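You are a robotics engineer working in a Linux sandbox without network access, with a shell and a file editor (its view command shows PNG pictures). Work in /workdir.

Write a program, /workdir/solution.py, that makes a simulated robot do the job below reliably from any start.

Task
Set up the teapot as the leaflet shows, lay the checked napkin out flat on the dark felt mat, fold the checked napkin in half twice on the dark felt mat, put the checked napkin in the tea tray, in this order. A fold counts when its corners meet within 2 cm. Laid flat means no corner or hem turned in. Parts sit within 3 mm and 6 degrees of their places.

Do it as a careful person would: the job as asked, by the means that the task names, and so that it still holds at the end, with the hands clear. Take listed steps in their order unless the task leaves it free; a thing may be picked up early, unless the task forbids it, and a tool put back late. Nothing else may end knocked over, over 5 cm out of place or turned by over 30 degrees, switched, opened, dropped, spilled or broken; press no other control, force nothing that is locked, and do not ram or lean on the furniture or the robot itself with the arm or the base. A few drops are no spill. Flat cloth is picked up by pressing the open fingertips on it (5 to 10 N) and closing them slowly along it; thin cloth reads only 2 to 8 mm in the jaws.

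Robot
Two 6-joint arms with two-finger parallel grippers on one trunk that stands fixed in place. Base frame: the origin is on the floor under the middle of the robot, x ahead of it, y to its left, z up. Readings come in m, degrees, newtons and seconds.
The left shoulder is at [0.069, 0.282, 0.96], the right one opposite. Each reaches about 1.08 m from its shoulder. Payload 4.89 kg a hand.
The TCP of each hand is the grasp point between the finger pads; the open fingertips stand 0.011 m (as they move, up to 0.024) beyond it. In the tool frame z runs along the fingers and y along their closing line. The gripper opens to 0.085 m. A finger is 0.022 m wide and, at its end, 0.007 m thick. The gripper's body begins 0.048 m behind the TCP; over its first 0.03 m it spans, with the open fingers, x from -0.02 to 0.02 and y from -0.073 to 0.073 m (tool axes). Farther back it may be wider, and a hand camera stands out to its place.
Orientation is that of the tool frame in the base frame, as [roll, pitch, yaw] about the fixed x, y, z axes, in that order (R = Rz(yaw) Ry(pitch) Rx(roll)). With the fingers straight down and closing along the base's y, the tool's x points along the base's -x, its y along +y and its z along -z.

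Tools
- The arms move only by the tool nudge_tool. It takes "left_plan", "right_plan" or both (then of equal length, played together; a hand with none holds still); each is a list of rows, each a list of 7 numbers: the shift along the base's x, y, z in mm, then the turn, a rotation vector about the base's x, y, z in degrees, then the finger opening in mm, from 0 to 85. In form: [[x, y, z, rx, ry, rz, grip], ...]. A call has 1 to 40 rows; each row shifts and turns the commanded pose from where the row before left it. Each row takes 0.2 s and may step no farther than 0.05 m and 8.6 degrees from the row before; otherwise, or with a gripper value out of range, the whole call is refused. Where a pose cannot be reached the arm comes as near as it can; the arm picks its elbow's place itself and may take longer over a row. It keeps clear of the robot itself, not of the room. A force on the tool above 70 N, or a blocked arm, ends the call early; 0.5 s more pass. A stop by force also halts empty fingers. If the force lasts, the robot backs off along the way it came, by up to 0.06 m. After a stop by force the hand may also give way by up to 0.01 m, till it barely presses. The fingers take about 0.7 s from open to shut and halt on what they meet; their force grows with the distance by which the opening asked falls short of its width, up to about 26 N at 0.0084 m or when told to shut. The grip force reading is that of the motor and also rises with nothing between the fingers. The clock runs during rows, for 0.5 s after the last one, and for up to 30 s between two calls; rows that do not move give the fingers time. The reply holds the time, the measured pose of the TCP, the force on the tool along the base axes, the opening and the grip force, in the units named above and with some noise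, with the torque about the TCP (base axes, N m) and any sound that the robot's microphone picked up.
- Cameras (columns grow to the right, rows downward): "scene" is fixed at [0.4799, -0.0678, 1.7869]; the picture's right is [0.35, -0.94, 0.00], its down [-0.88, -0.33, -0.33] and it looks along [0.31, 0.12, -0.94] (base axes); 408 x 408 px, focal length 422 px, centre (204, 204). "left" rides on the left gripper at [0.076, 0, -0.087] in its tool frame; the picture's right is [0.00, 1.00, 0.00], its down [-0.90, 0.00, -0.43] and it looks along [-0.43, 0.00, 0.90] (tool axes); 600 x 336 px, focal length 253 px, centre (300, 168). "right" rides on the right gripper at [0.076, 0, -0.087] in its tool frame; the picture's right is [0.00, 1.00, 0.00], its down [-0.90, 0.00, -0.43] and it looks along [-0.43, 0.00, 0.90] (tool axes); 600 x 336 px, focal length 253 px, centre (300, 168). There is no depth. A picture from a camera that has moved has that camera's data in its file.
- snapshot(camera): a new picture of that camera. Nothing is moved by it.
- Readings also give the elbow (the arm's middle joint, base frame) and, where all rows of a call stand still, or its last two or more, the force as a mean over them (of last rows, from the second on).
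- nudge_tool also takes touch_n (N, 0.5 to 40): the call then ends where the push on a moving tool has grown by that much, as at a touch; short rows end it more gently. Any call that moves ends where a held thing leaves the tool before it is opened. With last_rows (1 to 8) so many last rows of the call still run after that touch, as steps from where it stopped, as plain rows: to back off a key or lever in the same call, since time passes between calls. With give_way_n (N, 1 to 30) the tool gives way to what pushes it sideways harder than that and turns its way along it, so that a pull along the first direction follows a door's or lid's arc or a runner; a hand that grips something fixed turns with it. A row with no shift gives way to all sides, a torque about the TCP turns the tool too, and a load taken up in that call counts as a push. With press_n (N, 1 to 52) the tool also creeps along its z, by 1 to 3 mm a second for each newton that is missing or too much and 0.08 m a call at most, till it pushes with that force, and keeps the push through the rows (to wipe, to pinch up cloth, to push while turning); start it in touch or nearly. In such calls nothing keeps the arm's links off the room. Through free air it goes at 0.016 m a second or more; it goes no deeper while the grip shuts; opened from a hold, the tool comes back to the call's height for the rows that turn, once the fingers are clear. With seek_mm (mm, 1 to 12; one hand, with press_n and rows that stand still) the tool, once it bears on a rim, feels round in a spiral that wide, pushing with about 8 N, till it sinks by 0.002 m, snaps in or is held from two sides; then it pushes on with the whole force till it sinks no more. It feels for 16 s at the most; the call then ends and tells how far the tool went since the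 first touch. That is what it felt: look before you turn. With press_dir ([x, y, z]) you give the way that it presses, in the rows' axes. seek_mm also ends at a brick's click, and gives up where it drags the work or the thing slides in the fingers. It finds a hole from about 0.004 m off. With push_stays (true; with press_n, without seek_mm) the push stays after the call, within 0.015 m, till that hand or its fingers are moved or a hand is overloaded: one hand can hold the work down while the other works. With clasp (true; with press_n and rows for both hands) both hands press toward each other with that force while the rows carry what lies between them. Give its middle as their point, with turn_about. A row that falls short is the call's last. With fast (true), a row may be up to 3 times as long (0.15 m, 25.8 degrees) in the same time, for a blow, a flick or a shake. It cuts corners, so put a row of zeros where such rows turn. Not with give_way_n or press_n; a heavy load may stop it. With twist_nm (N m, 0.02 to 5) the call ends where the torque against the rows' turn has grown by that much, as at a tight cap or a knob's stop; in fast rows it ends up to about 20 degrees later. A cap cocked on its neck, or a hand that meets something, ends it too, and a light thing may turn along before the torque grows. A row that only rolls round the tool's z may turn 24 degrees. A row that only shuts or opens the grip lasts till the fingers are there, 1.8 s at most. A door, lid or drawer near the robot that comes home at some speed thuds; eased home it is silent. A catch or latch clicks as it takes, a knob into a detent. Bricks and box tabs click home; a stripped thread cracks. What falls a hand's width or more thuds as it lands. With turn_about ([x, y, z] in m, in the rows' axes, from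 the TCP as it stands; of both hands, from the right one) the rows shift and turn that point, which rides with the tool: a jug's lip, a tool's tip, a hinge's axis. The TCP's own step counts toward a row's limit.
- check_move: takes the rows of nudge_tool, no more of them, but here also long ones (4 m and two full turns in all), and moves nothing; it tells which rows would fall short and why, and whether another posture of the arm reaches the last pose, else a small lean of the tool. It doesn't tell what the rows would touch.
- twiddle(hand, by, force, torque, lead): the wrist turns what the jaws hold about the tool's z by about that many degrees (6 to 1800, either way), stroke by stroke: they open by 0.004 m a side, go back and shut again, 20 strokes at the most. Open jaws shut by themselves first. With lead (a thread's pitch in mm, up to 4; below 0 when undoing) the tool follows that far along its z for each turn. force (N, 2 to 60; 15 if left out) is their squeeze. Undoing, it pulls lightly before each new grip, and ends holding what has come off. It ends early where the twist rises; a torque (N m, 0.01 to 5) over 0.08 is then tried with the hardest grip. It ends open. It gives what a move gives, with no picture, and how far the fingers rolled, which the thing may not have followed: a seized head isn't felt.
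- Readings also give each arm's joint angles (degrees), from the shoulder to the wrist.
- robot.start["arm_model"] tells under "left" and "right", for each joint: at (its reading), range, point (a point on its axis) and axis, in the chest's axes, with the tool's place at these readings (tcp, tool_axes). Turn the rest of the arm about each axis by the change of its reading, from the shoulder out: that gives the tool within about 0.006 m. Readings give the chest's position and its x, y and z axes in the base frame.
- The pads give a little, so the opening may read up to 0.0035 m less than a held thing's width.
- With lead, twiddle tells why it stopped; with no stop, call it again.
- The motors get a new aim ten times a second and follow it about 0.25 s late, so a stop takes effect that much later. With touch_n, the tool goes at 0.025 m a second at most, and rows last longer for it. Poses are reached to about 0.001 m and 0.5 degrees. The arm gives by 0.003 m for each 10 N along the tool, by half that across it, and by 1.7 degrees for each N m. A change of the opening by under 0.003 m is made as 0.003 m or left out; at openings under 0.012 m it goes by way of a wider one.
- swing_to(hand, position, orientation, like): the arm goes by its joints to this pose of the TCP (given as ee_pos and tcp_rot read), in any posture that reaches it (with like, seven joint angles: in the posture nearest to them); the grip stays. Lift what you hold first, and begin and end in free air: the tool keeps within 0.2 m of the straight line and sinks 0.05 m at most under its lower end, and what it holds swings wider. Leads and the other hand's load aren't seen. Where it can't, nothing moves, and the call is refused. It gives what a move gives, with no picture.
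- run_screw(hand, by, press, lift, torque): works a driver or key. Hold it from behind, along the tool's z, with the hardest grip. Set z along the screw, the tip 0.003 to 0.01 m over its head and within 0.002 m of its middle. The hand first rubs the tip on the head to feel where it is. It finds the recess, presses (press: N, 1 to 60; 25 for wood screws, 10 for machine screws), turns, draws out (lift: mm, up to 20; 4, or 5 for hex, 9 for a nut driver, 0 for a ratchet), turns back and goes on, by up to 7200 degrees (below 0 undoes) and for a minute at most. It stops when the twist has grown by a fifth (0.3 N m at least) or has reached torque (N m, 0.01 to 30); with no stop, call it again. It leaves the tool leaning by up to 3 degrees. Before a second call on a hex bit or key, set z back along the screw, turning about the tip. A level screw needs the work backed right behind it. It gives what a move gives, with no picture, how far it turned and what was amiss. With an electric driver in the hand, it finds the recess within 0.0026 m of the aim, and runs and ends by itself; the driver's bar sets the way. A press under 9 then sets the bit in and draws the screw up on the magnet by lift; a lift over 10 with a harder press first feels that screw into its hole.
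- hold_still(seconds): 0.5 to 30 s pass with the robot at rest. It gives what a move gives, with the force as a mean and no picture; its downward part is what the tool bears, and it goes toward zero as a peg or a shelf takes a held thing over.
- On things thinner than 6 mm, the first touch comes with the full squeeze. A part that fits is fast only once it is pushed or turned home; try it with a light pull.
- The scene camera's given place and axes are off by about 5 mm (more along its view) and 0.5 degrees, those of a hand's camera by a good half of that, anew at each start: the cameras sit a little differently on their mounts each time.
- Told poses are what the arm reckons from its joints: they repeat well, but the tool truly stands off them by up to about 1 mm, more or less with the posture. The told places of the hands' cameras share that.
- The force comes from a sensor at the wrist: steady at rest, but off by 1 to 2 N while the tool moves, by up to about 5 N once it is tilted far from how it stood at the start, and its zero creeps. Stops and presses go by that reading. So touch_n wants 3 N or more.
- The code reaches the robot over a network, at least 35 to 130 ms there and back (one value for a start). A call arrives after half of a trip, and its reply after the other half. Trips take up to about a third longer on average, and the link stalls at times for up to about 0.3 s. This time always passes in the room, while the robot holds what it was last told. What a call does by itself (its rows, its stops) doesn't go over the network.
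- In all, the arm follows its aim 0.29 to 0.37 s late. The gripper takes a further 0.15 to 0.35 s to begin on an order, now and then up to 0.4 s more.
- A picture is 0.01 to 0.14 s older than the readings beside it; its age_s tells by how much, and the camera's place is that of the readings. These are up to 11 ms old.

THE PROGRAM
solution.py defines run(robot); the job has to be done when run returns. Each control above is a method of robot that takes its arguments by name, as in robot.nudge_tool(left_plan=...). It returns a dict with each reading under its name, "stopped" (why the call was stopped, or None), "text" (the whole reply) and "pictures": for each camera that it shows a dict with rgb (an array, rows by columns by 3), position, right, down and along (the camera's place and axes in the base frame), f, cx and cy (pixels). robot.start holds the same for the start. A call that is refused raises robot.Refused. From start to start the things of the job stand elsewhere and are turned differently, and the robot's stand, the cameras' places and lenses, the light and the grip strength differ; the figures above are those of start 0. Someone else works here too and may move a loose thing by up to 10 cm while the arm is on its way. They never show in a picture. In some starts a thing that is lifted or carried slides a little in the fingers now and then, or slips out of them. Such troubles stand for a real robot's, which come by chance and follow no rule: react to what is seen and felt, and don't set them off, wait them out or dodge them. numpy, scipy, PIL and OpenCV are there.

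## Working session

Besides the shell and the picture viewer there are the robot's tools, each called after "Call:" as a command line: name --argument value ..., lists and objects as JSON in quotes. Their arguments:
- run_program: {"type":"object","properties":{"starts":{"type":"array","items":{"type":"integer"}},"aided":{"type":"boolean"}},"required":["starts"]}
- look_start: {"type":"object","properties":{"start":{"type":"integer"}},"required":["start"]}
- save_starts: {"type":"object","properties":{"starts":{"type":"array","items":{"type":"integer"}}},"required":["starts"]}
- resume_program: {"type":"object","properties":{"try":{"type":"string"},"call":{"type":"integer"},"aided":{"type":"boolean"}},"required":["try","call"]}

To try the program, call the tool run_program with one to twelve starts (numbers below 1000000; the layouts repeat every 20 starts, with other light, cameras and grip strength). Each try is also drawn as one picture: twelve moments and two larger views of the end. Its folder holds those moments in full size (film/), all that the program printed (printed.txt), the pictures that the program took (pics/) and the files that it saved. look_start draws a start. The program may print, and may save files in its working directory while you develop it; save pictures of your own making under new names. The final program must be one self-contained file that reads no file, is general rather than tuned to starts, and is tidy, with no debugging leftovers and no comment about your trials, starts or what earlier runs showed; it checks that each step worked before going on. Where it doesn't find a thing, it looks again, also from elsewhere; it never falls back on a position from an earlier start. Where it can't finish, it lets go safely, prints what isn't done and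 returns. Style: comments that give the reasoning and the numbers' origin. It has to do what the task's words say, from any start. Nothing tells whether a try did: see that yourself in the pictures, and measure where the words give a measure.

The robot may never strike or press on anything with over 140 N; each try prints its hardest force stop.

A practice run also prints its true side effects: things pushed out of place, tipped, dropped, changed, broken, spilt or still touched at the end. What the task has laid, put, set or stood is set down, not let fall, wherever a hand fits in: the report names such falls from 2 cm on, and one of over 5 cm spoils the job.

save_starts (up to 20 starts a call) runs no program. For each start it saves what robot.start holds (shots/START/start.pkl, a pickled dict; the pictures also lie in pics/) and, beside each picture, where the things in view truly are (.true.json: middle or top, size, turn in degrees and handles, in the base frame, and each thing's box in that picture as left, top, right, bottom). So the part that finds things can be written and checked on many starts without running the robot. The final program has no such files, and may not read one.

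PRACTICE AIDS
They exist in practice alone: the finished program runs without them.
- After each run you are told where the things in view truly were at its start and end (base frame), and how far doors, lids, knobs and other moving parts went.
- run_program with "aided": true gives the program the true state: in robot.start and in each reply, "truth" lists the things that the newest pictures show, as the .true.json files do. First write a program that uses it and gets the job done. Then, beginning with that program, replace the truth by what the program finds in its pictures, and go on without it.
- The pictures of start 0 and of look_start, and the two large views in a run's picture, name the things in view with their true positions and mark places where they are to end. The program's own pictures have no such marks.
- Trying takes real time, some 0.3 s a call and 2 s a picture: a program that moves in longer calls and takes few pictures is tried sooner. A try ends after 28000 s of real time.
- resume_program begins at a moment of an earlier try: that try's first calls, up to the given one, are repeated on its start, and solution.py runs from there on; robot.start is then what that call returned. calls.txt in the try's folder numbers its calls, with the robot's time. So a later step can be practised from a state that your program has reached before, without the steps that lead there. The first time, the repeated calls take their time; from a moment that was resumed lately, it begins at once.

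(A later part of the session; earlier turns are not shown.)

```bash
cd /workdir/dev; cat p6_napkin.py
```

```text
# ---------------------------------------------------------------- handling the napkin

class Setback(Exception):
    """The napkin got away or does not lie as it should; it is put down and looked at anew."""


# Pinches at a corner, tried in turn: (opening in mm, distance from the tip, push in N).
BITES = (42, 34 * MM, 7), (50, 44 * MM, 9), (46, 36 * MM, 10)
GIVE = 0.5 * MM  # of arm and felt under a push of 3 N
DEEP_BITES = (42, 60 * MM, 7), (48, 64 * MM, 9), (42, 45 * MM, 10)  # the fingers touch only the top layer
TIP_BITES = (50, 58 * MM, 8), (50, 52 * MM, 9), (50, 44 * MM, 9), (46, 36 * MM, 10)  # clear of a curled tip underneath
PATIENCE = 1650  # s; a whole attempt takes about 400, so five are begun
MEET = 13.5 * MM  # of the 20 mm allowed, the rest goes to tips that curl or stand up


def tips(hand):
    return hand.pose.out((0, 0, tip_reach(hand.opening)))


def tilted(pose, degrees, yaw):
    """A shut tool's pose swung about its fingertips, so that they point `degrees` more toward `yaw`."""
    tip = pose.out((0, 0, tip_reach(0)))
    R = turned(-degrees * toward(yaw + 90)) @ pose.R
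    return Pose(tip - tip_reach(0) * R[:, 2], R)


class Napkin:
    """Flattens, folds and stows the napkin.

    A grip on cloth bears under 3 N, so nothing is pulled taut by force: the hands keep to
    distances that the cloth is known to span.
    """

    def __init__(self, table):
        self.table, self.rig = table, table.rig
        self.left, self.right = self.hands = table.rig.hands
        self.mat = table.place[MAT]
        # Which way the open side of the first fold faces, so that both hands reach for both folds.
        self.slant = 49 - 68 * self.mat.p[1]
        self.margins = None    # of the stripes at the corner that ends on top
        self.stubborn = False  # whether stroking has failed to open it
        self.balked = False    # whether its likeliest corner could not be pinched as it lies

    # -- looking

    def sheet(self, view, middle, radius, hand=None):
        low = np.maximum(middle[:2] - radius, (self.table.front, -np.inf))
        high = np.minimum(middle[:2] + radius, (self.mat.p[0] + (MAT_HALF + 70) * MM, np.inf))
        return Sheet(view, low, high, self.table.ground(middle, hand) + 2 * MM)

    def find(self):
        """Where the napkin lies, from the scene camera or else from the hands' cameras."""
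        self.table.park()
        sheet = self.sheet(self.table.scene(), self.mat.p, 0.75)
        for aside in (0, 0.35, -0.3):
            if not sheet.found:
                sheet = self.look(self.mat.p + (0, aside, 0))
        if not sheet.found:
            raise Stuck("the napkin is not to be seen")
        return sheet.middle

    def look(self, middle, height=0.44, hand=None):
        """The napkin from above; the fingers leave 0.8 times the camera's height free."""
        def pose(lean):
            eye = at(middle, self.mat.p[2] + height) - height * np.tan(np.radians(16 + lean)) * toward(0)
            return tool(eye - tool((0, 0, 0), 0, lean).out(CAMERA.p), 0, lean)

        if hand is None:
            hand = max(self.hands, key=lambda hand: hand.slack(pose(0)))
            self.table.park(*(other for other in self.hands if other is not hand))
        hand.grip = OPEN
        self.table.travel(hand, reachable(hand, map(pose, (-8, 0, 10, 20))))
        hand.set_grip(OPEN)
        sheet = self.sheet(hand.view(), middle, 0.35, hand)
        seen("look", sheet)
        return sheet

    def see(self, middle, height=0.44, hand=None):
        sheet = self.look(middle, height, hand)
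        if not sheet.found:
            raise Setback("the napkin is not where it was")
        return sheet

    def feel(self, hand):
        """Takes the felt's height by touch: the pictures give it only to within 4 mm."""
        point = self.mat.p + (-0.09, -0.02, 0)
        pose = self.on_cloth(hand, point, 0, heading(point - hand.base), 0)
        hand.grip = 0
        self.table.travel(hand, pose.raised(0.04))
        hand.go(pose.raised(7 * MM), speed=0.08, rest=1)
        self.press([hand], 12)
        note("feel", hand.name, self.table.level[hand] / MM, tips(hand)[2] / MM, hand.force, hand.opening)
        self.table.level[hand] = tips(hand)[2] + GIVE
        hand.go(pose.raised(0.06), speed=0.1)
        self.table.park(hand)

    # -- gripping

    def press(self, hands, rows):
        self.rig.nudge({hand: [[0] * 6 + [hand.grip]] * rows for hand in hands}, press_n=3, press_dir=[0, 0, -1])

    def holds(self, hand):
        """Empty jaws read 0, a pinched single layer about 2 mm."""
        return hand.grip == 0 and hand.opening > 1.0

    def on_cloth(self, hand, point, span, yaw, lean):
        """The pose with the fingertips round `point` and their lowest edge on what the cloth lies on."""
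        return tips_at(at(point, self.table.ground(point, hand) + 11 * MM * abs(np.sin(np.radians(lean)))), span, yaw, lean)

    def lower(self, poses):
        """Brings the fingertips to 4 mm over their places, from where press_n takes over."""
        self.rig.go({hand: [pose.raised(max(hand.pose.p[2] - pose.p[2], 0.05)), pose.raised(0.04)]
                     for hand, pose in poses.items()})
        for _ in range(2):  # the first move ends up to 1 mm off
            self.rig.go({hand: [pose.raised(4 * MM)] for hand, pose in poses.items()}, speed=0.08, rest=1)

    def pinch_pose(self, hand, point, yaw, span):
        """The most upright pose with the open fingertips round `point` that the hand reaches, or None."""
        azimuth = heading(point - hand.base) + 10 * hand.side
        yaw = azimuth + np.clip(wrap(yaw - azimuth), -150, 150)  # the wrist's stop
        away = 1 if abs(yaw - azimuth) < 90 else -1
        for lean in range(0, 31, 5):
            pose = self.on_cloth(hand, point, span, yaw, away * lean)
            if hand.reaches(pose, pose.raised(0.08)) and \
                    self.table.clearance(pose.out(gripper_points(span)), self.table.posts()) > 3 * MM:
                return pose
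        return None

    def pinch(self, poses, span, press=7.0, still=None, shifts=None):
        """Presses the open fingertips on the cloth and closes them along it.

        `still` gives for a hand the direction of the finger that is to stay where it is. The
        last 17 mm are closed lifted: fingers that rub on the felt never reach their full squeeze.
        Before that, `shifts` moves a hand along the ridge that it has raised.
        """
        self.rig.set_grips({hand: span for hand in poses})
        self.lower(poses)
        widths = np.linspace(span, 17, int((span - 17) / 4) + 1)
        plans = {}
        for hand, pose in poses.items():
            drift = unit(at(pose.R[:, 1], 0)) * np.sign(pose.R[:, 1] @ still[hand]) * np.linalg.norm(still[hand]) if still else np.zeros(3)
            plans[hand] = [[0] * 6 + [span]] * 5 + [[*drift * (widths[0] - widths[1]) / 2, 0, 0, 0, width]
                                                    for width in widths[1:]] + [[0] * 6 + [17]] * 3
            hand.grip = 0
        self.rig.nudge(plans, press_n=press, press_dir=[0, 0, -1])
        self.rig.nudge({hand: [[0, 0, 4, 0, 0, 0, 17], [0] * 6 + [17]] for hand in poses})
        if shifts:
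            self.rig.nudge({hand: [[*shift / MM / 2, 0, 0, 0, 17]] * 2 for hand, shift in shifts.items()})
        return self.shut(*poses)

    def unpinch(self, hand, span):
        """A pinch played backward: it spreads the ridge out again."""
        self.rig.nudge({hand: [[0] * 7] * 5 + [[0] * 6 + [width] for width in (*range(13, span, 4), span, span)]},
                       press_n=4, press_dir=[0, 0, -1])
        hand.grip = span
        hand.go(backed(hand.pose, 0.06), speed=0.1)

    def shut(self, *hands):
        """Tells whether each hand has cloth in its jaws."""
        for _ in range(2):  # the jaws may start late, and a call ends early when one hand comes up empty
            self.rig.nudge({hand: [[0] * 7] * 2 for hand in hands})
        note("shut", [(hand.name, round(hand.opening, 1), self.rig.reading[hand.name + "_gripper_force"]) for hand in hands])
        return all(map(self.holds, hands))

    def take_corner(self, hand, corner, bites, slack=None):
        """Pinches a corner into a ridge along its diagonal, after a look from close by. Returns the
        corner and how far inside it the hand holds.

        `slack` points along a hem that the other hand holds: the finger on that side stays put.
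        That corner lies on another, and only the upper one is wanted: two read over 2.6 mm.
        A bite that reads under 1.55 mm does not bear the napkin's weight for long.
        """
        for span, inset, press in bites:
            pose = self.pinch_pose(hand, corner.p + inset * corner.inward, heading(corner.inward), span)
            if pose is None:
                break
            hand.set_grip(OPEN)
            self.table.travel(hand, pose.raised(0.08))
            sheet = self.sheet(hand.view(), corner.p, 0.12, hand)
            seen("close", sheet)
            near = [other for other in sheet.corners() if apart(other.p, corner.p) < 0.03] if sheet.found else []
            if near:
                corner = max(near, key=lambda other: other.score - apart(other.p, corner.p) / 0.03)
            elif sheet.values(sheet.mask, (corner.p + inset * corner.inward)[None])[0] < 0.5:
                break
            pose = self.pinch_pose(hand, corner.p + inset * corner.inward, heading(corner.inward), span) or pose
            if self.pinch({hand: pose}, span, press, None if slack is None else {hand: unit(slack)}) \
                    and hand.opening > 1.55 and (slack is None or hand.opening < 2.6):
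                return corner, inset
            self.let_go(hand)
        raise Setback("a corner could not be pinched up")

    def carry(self, paths, speed=0.12, **how):
        """Moves the hands that hold the napkin, and makes sure that they still do."""
        for hand, path in paths.items():
            if not hand.reaches(*path, spare=0):
                note("REACH", hand.name, [round(hand.slack(p), 3) for p in path])
        stopped = self.rig.go(paths, speed=speed, rest=1, **how)
        if stopped or not all(self.holds(hand) for hand in paths):
            note("lost", stopped, [hand.opening for hand in self.hands])
            raise Setback("the napkin slipped")

    def let_go(self, *hands, opening=40):
        self.rig.nudge({hand: [[0] * 6 + [width] for width in (*range(14, opening, 7), opening, opening)] for hand in hands})
        for hand in hands:
            hand.grip = opening
        self.rig.go({hand: [backed(hand.pose, 0.06)] for hand in hands}, speed=0.08)

    def put_down(self):
        """Sets down whatever the hands still hold, over the mat's left half, and lets go."""
        holding = [hand for hand in self.hands if self.holds(hand)]
        idle = [hand for hand in self.hands if hand not in holding]
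        if idle:
            self.let_go(*idle)
            self.table.park(*idle)
        for hand in holding if len(holding) == 1 and tips(holding[0])[2] > self.mat.p[2] + 0.03 else ():
            low = tips_at(at(self.mat.p + (-0.08, 0.06, 0), self.table.level[hand] + 0.02), 0, yaw_and_swing(hand.pose)[0])
            hand.go(low.moved(0.04 * toward(0)).raised(max(hand.pose.p[2] - low.p[2], 0.2)), low, speed=0.12)
        if len(holding) == 2:
            self.rig.go({hand: [hand.pose.raised(min(0, self.mat.p[2] + 0.02 - tips(hand)[2]))] for hand in holding}, speed=0.08)
        if holding:
            self.let_go(*holding)

    # -- laying it flat

    def drag(self, poses, shifts, press):
        """Presses the fingertips on the cloth and draws them along, all hands in step. The pads
        grip the cloth better than what lies under it does, so it goes along until it is taut."""
        self.lower(poses)
        count = int(max(np.linalg.norm(shift) for shift in shifts.values()) / (8 * MM)) + 4
        rest = {hand: [[0] * 6 + [hand.grip]] for hand in poses}
        self.rig.nudge({hand: rest[hand] * 5 + [[*at(shift, 0) / MM / count, 0, 0, 0, hand.grip]] * count + rest[hand]
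                        for hand, shift in shifts.items()}, press_n=press, press_dir=[0, 0, -1])
        self.rig.go({hand: [hand.pose.raised(0.05)] for hand in poses}, speed=0.1)

    def along(self, hand, line):
        """The most upright poses of the shut fingertips at the two ends of a line on the cloth."""
        for lean in range(0, 46, 5):
            start, end = (self.on_cloth(hand, point, 0, heading(line[1] - hand.base), lean) for point in line)
            if hand.reaches(start, end, start.raised(0.05), end.raised(0.05)):
                break
        return start, end

    def stroke(self, lines):
        """Draws the shut fingertips along each hand's line."""
        for hand in lines:
            hand.grip = 0
        self.drag({hand: self.along(hand, line)[0] for hand, line in lines.items()},
                  {hand: end - start for hand, (start, end) in lines.items()}, 4)

    def sweep(self, sheet, corners, way):
        """Each hand brushes outward over its near (-1) or far (1) corner, 4 mm above the felt, and
        then presses on it. That lays back a tip that is turned in or stands up.

        Tips crease about 14 mm in. Upright fingertips iron that out by covering it; the far ones
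        lean and bear on their near edge alone, so they press on the tip itself.
        """
        paths = {}
        for hand, corner in zip(self.hands, corners):
            tip = sheet.tip(corner)
            inward = unit(sheet.middle - tip)
            if way > 0:
                tip = tip + 9 * MM * unit(at(tip - hand.base, 0))
            line = tip + 38 * MM * inward, tip + (3 if way > 0 else 12) * MM * inward
            paths[hand] = [pose.raised(4 * MM) for pose in self.along(hand, line)]
            hand.grip = 0
        self.lower({hand: start for hand, (start, _) in paths.items()})
        self.rig.go(paths, speed=0.025, rest=1)
        self.press(paths, 9)
        self.rig.go({hand: [end.raised(0.05)] for hand, (_, end) in paths.items()}, speed=0.1)

    def is_open(self, sheet):
        """A full square on the mat; a turned-in hem leaves a gap between the outline and its corners."""
        corners = sheet.square()
        ring = (np.array([corners[k].p[:2] for k in (0, 1, 3, 2)]) / MM).astype(np.float32)
        gap = max(cv2.pointPolygonTest(ring, tuple(point), True) for point in sheet.outline[::3, :2] / MM) * MM
        inside = np.abs(self.mat.into(sheet.outline)[:, :2]).max() < MAT_HALF * MM
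        note("flat?", sheet.share, gap, inside, [int(100 * c.score) for c in corners], [int(sheet.bluntness(c) / MM) for c in corners], sheet.cut.sum())
        return sheet.share > 0.955 and gap < 13 * MM and inside

    def flatten(self):
        sheet = self.see(self.find())
        if sheet.share < 0.9 or self.stubborn:
            self.stubborn = False
            self.take_hem(sheet)
< truncated lines 288-406 >
...ravel(hand, pose.raised(0.08))
                if self.pinch({hand: pose}, 55):
                    self.carry({hand: [hand.pose.moved((-0.05, 0, 0.25))]})
                raise Setback("no corner was to be had as it lay")
        raise Stuck("no hand reaches the napkin")

    def draw_out(self):
        """Hangs the napkin from the left hand and lays it along the table's front, its head to the left."""
        hand = self.left

        def pose(y, height, tilt):
            point = (self.table.front + 0.13, hand.base[1] + y, self.table.level[hand] + height)
            return tips_at(point, 0, -90, tilt)

        start, top = hand.pose, pose(-0.52, 0.4, 28)
        middle = between(start, pose(-0.3, 0.4, 0), [0.6])[0].raised(0.15)
        middle = reachable(hand, (middle.moved(back * unit(at(hand.base - middle.p, 0))) for back in np.arange(0, 0.2, 0.02)))
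        self.carry({hand: [start.raised(0.08), middle, top]})
        # Down at 35 degrees: any steeper, and the tail gets turned under as it meets the table.
        self.carry({hand: [pose(-0.5, 0.36, 28), pose(-0.36, 0.27, 20), pose(-0.01, 0.015, 20)]})

    def hang(self, splay, spacing, aside, *legs):
        """Lifts the napkin with both hands and takes it through the stops of `legs`: x from the
        mat's middle, height, and how far the fingers tilt away from the robot at the least.

        splay: by how much the pinched ridges point toward the robot rather than at each other.
        """
        def pose(hand, x, height, least):
            point = at(self.mat.p + (x, aside + hand.side * spacing / 2, 0), self.table.level[hand] + height)
            return reachable(hand, (tilted(tips_at(point, 0, -hand.side * (90 + splay)), tilt, 0) for tilt in range(least, 70, 5)))

        inward = unit(at(tips(self.right) - tips(self.left), 0)) * 0.008
        self.carry({hand: [hand.pose.moved(hand.side * inward + 0.06 * UP)] for hand in self.hands}, speed=0.08)
        for leg in legs:
            self.carry({hand: [pose(hand, *stop) for stop in leg] for hand in self.hands})
            snap("hang", "scene")

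    def lay(self):
        """Lets the napkin hang down in front of the table and draws it up over the edge, so that
        nothing can get turned under. With the fingers nearly level the pinched ridges point down,
        and it hangs open."""
        self.hang(45, min(apart(tips(self.left), tips(self.right)) + 0.01, 0.21), 0, [(-0.1, 0.2, 30), (-0.17, 0.31, 65), (-0.26, 0.3, 65)],
                  [(-0.26, 0.14, 60), (-0.13, 0.09, 55), (-0.02, 0.055, 45), (0.08, 0.03, 35), (0.12, 0.012, 25)])
        self.let_go(*self.hands, opening=22)

    # -- folding

    def drape(self, middle, yaw):
        """Lifts the ridge that the hands hold, so that the two halves hang against each other, and
        lays them round `middle`, trailing toward `yaw`."""
        ends = [tips(hand) for hand in self.hands]
        bar = upright(np.mean(ends, axis=0), heading(ends[0] - ends[1]) - 90)
        holds = {hand: bar.inverse() @ hand.pose.raised(bar.p[2] - end[2]) for hand, end in zip(self.hands, ends)}

        def pose(hand, place, x, height, least):
            frame = upright(at(place.p, self.table.level[hand]), place.yaw)
            return reachable(hand, (frame @ Pose((x, 0, height), turned([0, -tilt, 0])) @ holds[hand]
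                                    for tilt in range(least, 61, 5)))

        def through(place, *stops):
            self.carry({hand: [pose(hand, place, *stop) for stop in stops] for hand in self.hands}, speed=0.1)

        through(bar, (0, 0.06, 0))
        through(upright((bar.p + middle) / 2, (bar.yaw + yaw) / 2), (0.02, 0.16, 15))
        through(upright(middle, yaw), (0.125, 0.135, 40))
        snap("drape", "scene")
        # The hems hang 11 to 12.5 cm down. They meet the felt sliding, or a curled tip would get turned under.
        through(upright(middle, yaw), (0.12, 0.127, 40), (0.06, 0.11, 42), (-0.025, 0.025, 50), (-0.05, 0.01, 50))
        self.slip_out(*self.hands)

    def slip_out(self, *hands):
        """The lower fingers lie under the fold: they stay down while the jaws open, then slide out."""
        for hand in hands:
            hand.grip = 16
        self.rig.go({hand: [hand.pose.raised(6 * MM)] for hand in hands}, rest=4)
        self.rig.go({hand: [backed(hand.pose, 0.04)] for hand in hands}, speed=0.05)
        self.rig.go({hand: [hand.pose.raised(0.07)] for hand in hands})

    def folded(self, middle, height, width, length, play):
        """Looks at the folded napkin. Its outline shows 3 mm larger than it is; layers that are
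        off by d widen it by d / 2 or more."""
        sheet = self.look(middle, height)
        if not sheet.found or sheet.cut.any():
            sheet = self.see(self.find())
        frame, half = sheet.box()
        note("folded?", half * 2, sheet.share, frame.yaw, frame.p)
        if np.any(np.abs(2 * half - (width, length) - 3 * MM) > play) or sheet.share < 0.91 * length * width / NAPKIN ** 2:
            raise Setback("the corners do not meet")
        return sheet

    def quartered(self, middle):
        """A fold that bulges up shows wider than it is, so the outline is judged leniently."""
        return self.folded(middle, 0.29, NAPKIN / 2, NAPKIN / 2, 18 * MM)

    def fold_once(self, sheet):
        """Pinches the middles of the side hems. The fold is laid aslant, so that the hands can
        stand side by side along the next one."""
        self.margins = sheet.margins()
        corners = np.array([corner.p for corner in sheet.square()])
        ends = (corners[:2] + corners[2:]) / 2
        poses = {hand: self.pinch_pose(hand, end + 0.018 * unit(other - end), heading(other - end), 45)
                 for hand, end, other in zip(self.hands, ends, ends[::-1])}
        if not all(poses.values()):
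            self.stubborn = True
            raise Setback("a hem lies out of reach")
        for hand, pose in poses.items():
            self.table.travel(hand, pose.raised(0.1))
        if not self.pinch(poses, 45):
            raise Setback("a hem could not be pinched up")
        middle = self.mat.p + (-0.02, 0.02 - 0.05 * self.mat.p[1], 0)
        self.drape(middle, self.slant)
        sheet = self.folded(middle, 0.36, NAPKIN / 2, NAPKIN, 9 * MM)
        if not all(sheet.extreme(sheet.outline @ toward(self.slant + turn)).score for turn in (45, -45)):
            raise Setback("a corner has turned in")
        return sheet

    def on_edge(self, hand, point, yaw, span, lean, inset):
        """The pose that puts the fingertips' lowest edge `inset` inside the napkin's edge near
        `point`, after a look from close by."""
        edge = upright(point, yaw)
        pose = self.on_cloth(hand, edge.out((inset + 11 * MM * np.cos(np.radians(lean)), 0, 0)), span, yaw, lean)
        hand.set_grip(OPEN)
        self.table.travel(hand, reachable(hand, (tilted(backed(pose, 0.03), tilt, 0) for tilt in range(0, 21, 5))))
        close = self.sheet(hand.view(), point, 0.06, hand)
        seen("close", close)
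        x, y, _ = edge.into(close.outline).T if close.found else np.zeros((3, 0))
        under = (np.abs(x) < 0.018) & (np.abs(np.abs(y) - span * MM / 2) < 0.006)
        if not under.any():
            raise Setback("the napkin is not where it was")
        note("edge", hand.name, np.percentile(x[under], [0, 50, 100]) / MM)
        return pose.moved(np.median(x[under]) * edge.R[:, 0])

    def slide_top(self, point, yaw, span, distance):
        """Fingertips on top move only the top layer; it lags them by about 5 mm."""
        hand = self.right
        pose = self.pinch_pose(hand, point, yaw, span)
        if pose is None:
            raise Setback("the fold lies out of reach")
        self.table.park(self.left)
        hand.set_grip(span)
        self.table.travel(hand, pose.raised(0.05))
        self.drag({hand: pose.raised(2 * MM)}, {hand: distance * toward(yaw)}, 3)

    def bare_hem(self, sheet):
        """Draws the top layer back until 4.5 mm of the lower hem show, which its stripes tell.
        Returns the middles of the fold and of that hem."""
        for _ in range(4):
            frame, half = sheet.box()
            across = frame.R[:, 0] * np.sign(frame.R[:, 0] @ toward(self.slant))
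            fold, hem = frame.p - half[0] * across, frame.p + half[0] * across
            bare = sheet.set_back(upright(hem, heading(-across)), self.margins[1])
            note("bare", bare / MM)
            if bare > 4.5 * MM:
                return fold, hem
            self.slide_top(fold + 0.035 * across, heading(across), 70, bare - 11.5 * MM)
            sheet = self.see(sheet.middle, 0.36)
        raise Setback("the top layer does not slide")

    def fold_twice(self, sheet):
        """The left fingertips bear on the lower hem, and the top layer rides along. At the right
        hand the lower layer follows by the first fold."""
        left, right = self.hands
        fold, hem = self.bare_hem(sheet)
        across = unit(hem - fold)
        # The first fold kinks in the upper half and takes cloth from it; 5 mm more on that side make up for it.
        bite = fold + 5 * MM * np.cross(UP, across), heading(across), 48, 10, 4.5 * MM
        # The lower hem rises at the very border of the left pads, so they move out over it before they shut.
        self.pinch({right: self.on_edge(right, *bite), left: self.on_edge(left, hem, heading(-across), 48, 17, 2 * MM)}, 48,
                   shifts={left: 5 * MM * across})
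        snap("f2", "left", "right")
        # Both hems read over 2.2 mm. A miss there shifts the layers, so only the fold is tried again:
        # a ridge that reads under 1.8 mm lies at the pads' very end.
        for _ in range(2):
            if left.opening > 2.2 and right.opening < 1.8:
                self.unpinch(right, 48)
                self.pinch({right: self.on_edge(right, *bite)}, 48)
        if left.opening < 2.2 or right.opening < 1.4:
            raise Setback("the two layers could not be pinched up together")
        # The nearer to the robot's middle line, the better both hands reach.
        middle = self.mat.p - (0, 0.045 + 0.3 * self.mat.p[1], 0)
        self.drape(middle, 0)
        return self.quartered(middle)

    # -- into the tray

    def nip(self, sheet, depth):
        """Turns the fold's edge up between the jaws, which so hold all four layers as they lie.

        The near finger runs along the felt until it is `depth` past the edge. The far one stays
        6 mm up: if it bore on the fold, that would lie flat and pass under the near one.
        """
        hand, frame = self.right, sheet.squared()
        x, y, _ = frame.into(sheet.outline).T
        edge = x[np.abs(y - 0.02) < 0.012].min()  # toward the loose corners, where the layers can shift
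        pose = tips_at(at(frame.out((edge + 0.01, 0.02, 0)), self.table.level[hand] + 5 * MM), 32, frame.yaw - 90, 0, 11)
        self.table.park(self.left)
        hand.set_grip(32)
        self.table.travel(hand, pose.raised(0.05))
        hand.go(pose.raised(4 * MM), speed=0.08, rest=1)
        self.press([hand], 6)
        step = ((depth - 0.01) / MM * frame.R[:, 0] - 0.8 * UP) / 5
        self.rig.nudge({hand: [[*step, 0, 0, 0, width] for width in np.linspace(32, 13, 6)[1:]] + [[0] * 6 + [13]]})
        snap("nip", "right")
        hand.set_grip(0)
        self.rig.nudge({hand: [[0, 0, 3, 0, 0, 0, 0]]})  # on the felt, empty jaws may stall as if they held it
        return self.shut(hand) and 2.6 < hand.opening < 8  # less is the outer layer alone, more is a jam

    def trailing(self, origin, x, y, height, yaw):
        """The right hand's pose as it draws the napkin by its fold, which trails toward `yaw`."""
        return tips_at(at(origin + (x, y, 0), self.table.level[self.right] + height), 0, yaw - 90, 0, 40)

    def take_fold(self, sheet):
        """A slack top layer would be drawn into the jaws and fall short, so it is first stroked
        tight round the fold. The other hand's camera then tells whether it has stayed."""
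        hand, depth, stroked, thin = self.right, 15 * MM, False, 0
        for _ in range(10):
            ahead, aside = sheet.shortfall(45, self.margins)
            # Drawing it along takes out 4 mm at the most. An outer layer that keeps coming up alone
            # is slack at the fold, so it falls short underneath, where no camera sees it.
            if aside > MEET + 4 * MM or thin == 2:
                break
            # A layer that overshoots hides the others, so one that is nearly flush is left alone.
            stroked = ahead > (7 if stroked else 2.5) * MM
            if stroked:
                self.slide_top(sheet.squared().out((0.025, 0, 0)), sheet.squared().yaw, 60, ahead + 5 * MM)
            elif self.nip(sheet, depth):
                self.carry({hand: [self.trailing(tips(hand), -0.027, 0, 0.01, 0)]}, speed=0.04)
                ahead, aside = self.see(sheet.middle, 0.29, self.left).shortfall(45, self.margins)
                self.table.park(self.left)
                if ahead < 9 * MM and np.hypot(ahead, aside) < MEET:
                    return
                self.slip_out(hand)
            else:
                thin += self.holds(hand)
                depth += 2 * MM * (not self.holds(hand))
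                self.let_go(hand, opening=20)
            sheet = self.quartered(sheet.middle)
        raise Setback("the folded napkin could not be taken up with its corners together")

    def stow(self, sheet):
        """Draws the napkin round and over the tray's rim by its fold. The loose corners trail all
        the way, so none gets turned under."""
        self.take_fold(sheet)
        hand, tray = self.right, self.table.place[TRAY].p
        start = tips(hand)
        room = np.clip(start[0] - self.table.front - 0.06, 0, 0.04)
        self.carry({hand: [self.trailing(start, -room / 2, -0.01, 0.017, 8), self.trailing(start, -room, -0.06, 0.023, 35),
                           self.trailing(tray, -0.105, 0.15, 0.043, 75)]}, speed=0.06)
        snap("stow", "right")
        self.carry({hand: [self.trailing(tray, -0.09, 0.03, 0.038, 90), self.trailing(tray, -0.085, -0.025, 0.028, 92),
                           self.trailing(tray, -0.085, -0.052, 0.012, 92)]}, speed=0.06)
        self.slip_out(hand)
        if np.hypot(*self.quartered(tray + (-0.07, 0, 0)).shortfall(135, self.margins)) > MEET:
            raise Setback("the top layer falls short")

    def finish(self):
        for hand in self.hands:
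            self.feel(hand)
        give_up = self.rig.reading["time_s"] + PATIENCE
        while self.rig.reading["time_s"] < give_up:
            try:
                return self.stow(self.fold_twice(self.fold_once(self.flatten())))
            except Setback as setback:
                print("starting on the napkin again:", setback)
                self.put_down()
        raise Stuck("no attempt at the napkin came out right")
```

```bash
cd /workdir; ls runs/098_start221 runs/098_start221/film runs/098_start221/pics | head -100; cat runs/098_start221/printed.txt | head -40; head -c 6000 runs/098_start221/log.txt
```

```text
runs/098_start221:
calls.txt
film
film.png
log.txt
pics
printed.txt
solution.py

runs/098_start221/film:
00_0s.png
01_17s.png
02_33s.png
03_59s.png
04_85s.png
05_110s.png
06_135s.png
07_170s.png
08_220s.png
09_277s.png
10_311s.png
11_384s.png

runs/098_start221/pics:
000_left.json
000_left.png
000_right.json
000_right.png
000_scene.json
000_scene.png
002_scene.json
002_scene.png
003_scene.json
003_scene.png
005_left.json
005_left.png
008_left.json
008_left.png
012_right.json
012_right.png
014_right.json
014_right.png
017_scene.json
017_scene.png
018_scene.json
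018_scene.png
022_right.json
022_right.png
025_scene.json
025_scene.png
030_right.json
030_right.png
039_right.json
039_right.png
045_right.json
045_right.png
056_right.json
056_right.png
059_scene.json
059_scene.png
062_right.json
062_right.png
072_right.json
072_right.png
076_right.json
076_right.png
084_right.json
084_right.png
094_right.json
094_right.png
096_scene.json
096_scene.png
099_right.json
099_right.png
107_right.json
107_right.png
114_scene.json
114_scene.png
117_right.json
117_right.png
126_right.json
126_right.png
131_right.json
131_right.png
141_right.json
141_right.png
143_scene.json
143_scene.png
146_right.json
146_right.png
151_left.json
151_left.png
160_left.json
160_left.png
168_scene.json
168_scene.png
171_right.json
171_right.png
180_right.json
180_right.png
Traceback (most recent call last):
  File "solution.py", line 2180, in run
    TeaSet(table).set_up()
    ~~~~~~~~~~~~~~~~~~~~^^
  File "solution.py", line 1017, in set_up
    if self.move(*self.approach(thing)):
                  ~~~~~~~~~~~~~^^^^^^^
  File "solution.py", line 1160, in approach
    self.table.search(thing)
    ~~~~~~~~~~~~~~~~~^^^^^^^
  File "solution.py", line 876, in search
    raise Stuck(f"the {thing.name} is not to be found")
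<run_path>.Stuck: the teapot is not to be found

cal left 0.917 [-0.0016 -0.0011 -0.0001] [array([ 0.8296, -0.031 ,  0.7421]), array([ 0.8295, -0.0313,  0.7424])] -0.022 0.0
cal right 0.994 [ 0.0057  0.0018 -0.0062] [array([ 0.8266, -0.0315,  0.7398]), array([ 0.8274, -0.0312,  0.7395])] -0.068 0.033
measure warmer [ 0.971  -0.3602  0.7451] 0.0 0.302 0.914
warmer [ 0.9713 -0.3603  0.745 ] -0.11 [0.5658 0.1861]
measure tealight glass [ 0.7163 -0.1901  0.7406] -0.015 2.017 0.704
take tealight glass right 34.641 0 46.5 None
refit tealight glass [-0.4018 -0.399   1.095 ] [ 0.6267 -0.1823  0.    ] 0.848
refit tealight glass [-0.0199  0.0918 -1.0088] [-0.3082  1.1437 -0.    ] 0.883
follow warmer [-0.0769 -0.0626  0.    ] 0.039 0.889
insert tealight glass gap 0.663 tilt 0.203 slack 0.014
refit tealight glass [-0.0095 -0.1004  0.1647] [-0.284   0.2135  0.    ] 0.838
sits tealight glass [-0.4829  0.1214  0.8265] 0 0.355
measure tealight [ 0.7017 -0.0997  0.7412] -0.003 0.857 0.812
take tealight right 26.405 5 37.2 None
refit tealight [-0.1906  0.0466  0.2438] [ 0.6977  0.1112 -0.    ] 0.746
refit tealight [-0.1614  0.02   -0.1801] [-0.6592  1.9331 -0.    ] 1.0
follow warmer [-0.0223 -0.1464  0.    ] 0.046 0.88
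insert tealight gap 7.1 tilt 0.287 slack 0.042
refit tealight [ 0.1304 -0.1017  0.2153] [ 0.1452 -0.9085  0.    ] 1.0
follow warmer [ 0.2702 -0.0745  0.    ] 0.047 0.9
insert tealight gap 1.774 tilt 0.536 slack 0.038
refit tealight [-0.9853  0.2587 -2.1193] [-0.1461  0.3983  0.    ] 0.935
sits tealight [-0.7375 -0.1351 -0.3253] 0 0.424
measure warmer cross [0.7234 0.0442 0.7415] 41.546 0.601 1.0
take warmer cross right 41.546 0 3.9 None
refit warmer cross [ 0.1958  0.183  -0.0186] [-0.3497  0.0249 -0.4279] 1.0
measure warmer cross [ 0.7718 -0.0103  0.741 ] 35.785 0.448 1.0
take warmer cross right 35.785 0 3.9 None
refit warmer cross [ 0.1174  0.3029 -8.8896] [-0.1723  0.6616 -0.011 ] 0.977
refit warmer cross [-0.0138  0.026   0.1302] [-0.198   0.1732  0.085 ] 0.977
follow warmer [-0.355   0.0393  0.    ] -0.121 0.878
insert warmer cross gap 0.815 tilt 0.126 slack 0.033
refit warmer cross [-1.5215  0.1942 -0.4039] [-0.5037  1.8572 -0.2574] 0.987
sits warmer cross [-1.876   0.0139  0.4069] 0.122 1.924
measure teapot [0.9059 0.0451 0.7427] 111.385 0.413 0.888
measure teapot [0.9081 0.0447 0.7432] 111.5 1.418 0.928
take teapot left -23.897 5 5.9 None
refit teapot [-0.1706  0.0785  0.7476] [-1.4908  0.37    0.4188] 0.925
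measure teapot [ 0.8239 -0.0112  0.7424] 156.073 1.056 0.955
take teapot right 13.071 0 6.7 None
refit teapot [0.2631 0.278  0.5053] [-0.6856 -0.405  -1.1689] 0.908
measure teapot [ 0.8251 -0.0024  0.7423] 158.65 0.641 0.924
take teapot right 13.723 0 6.4 None
refit teapot [ 0.6452 -1.1013  0.8236] [-1.8405 -0.8111 -0.3177] 0.948
measure teapot None 0.55
measure teapot None 0.55
measure teapot None 0.55
measure teapot None 0.55
measure teapot None 0.55
measure teapot None 0.55
measure teapot None 0.55
measure teapot None 0.55
Not done: set up the teapot; lay the napkin flat, fold it twice and put it in the tray (the teapot is not to be found)
Traceback (most recent call last):
  File "solution.py", line 2180, in run
    TeaSet(table).set_up()
    ~~~~~~~~~~~~~~~~~~~~^^
  File "solution.py", line 1017, in set_up
    if self.move(*self.approach(thing)):
                  ~~~~~~~~~~~~~^^^^^^^
  File "solution.py", line 1160, in approach
    self.table.search(thing)
    ~~~~~~~~~~~~~~~~~^^^^^^^
  File "solution.py", line 876, in search
    raise Stuck(f"the {thing.name} is not to be found")
<run_path>.Stuck: the teapot is not to be found
```

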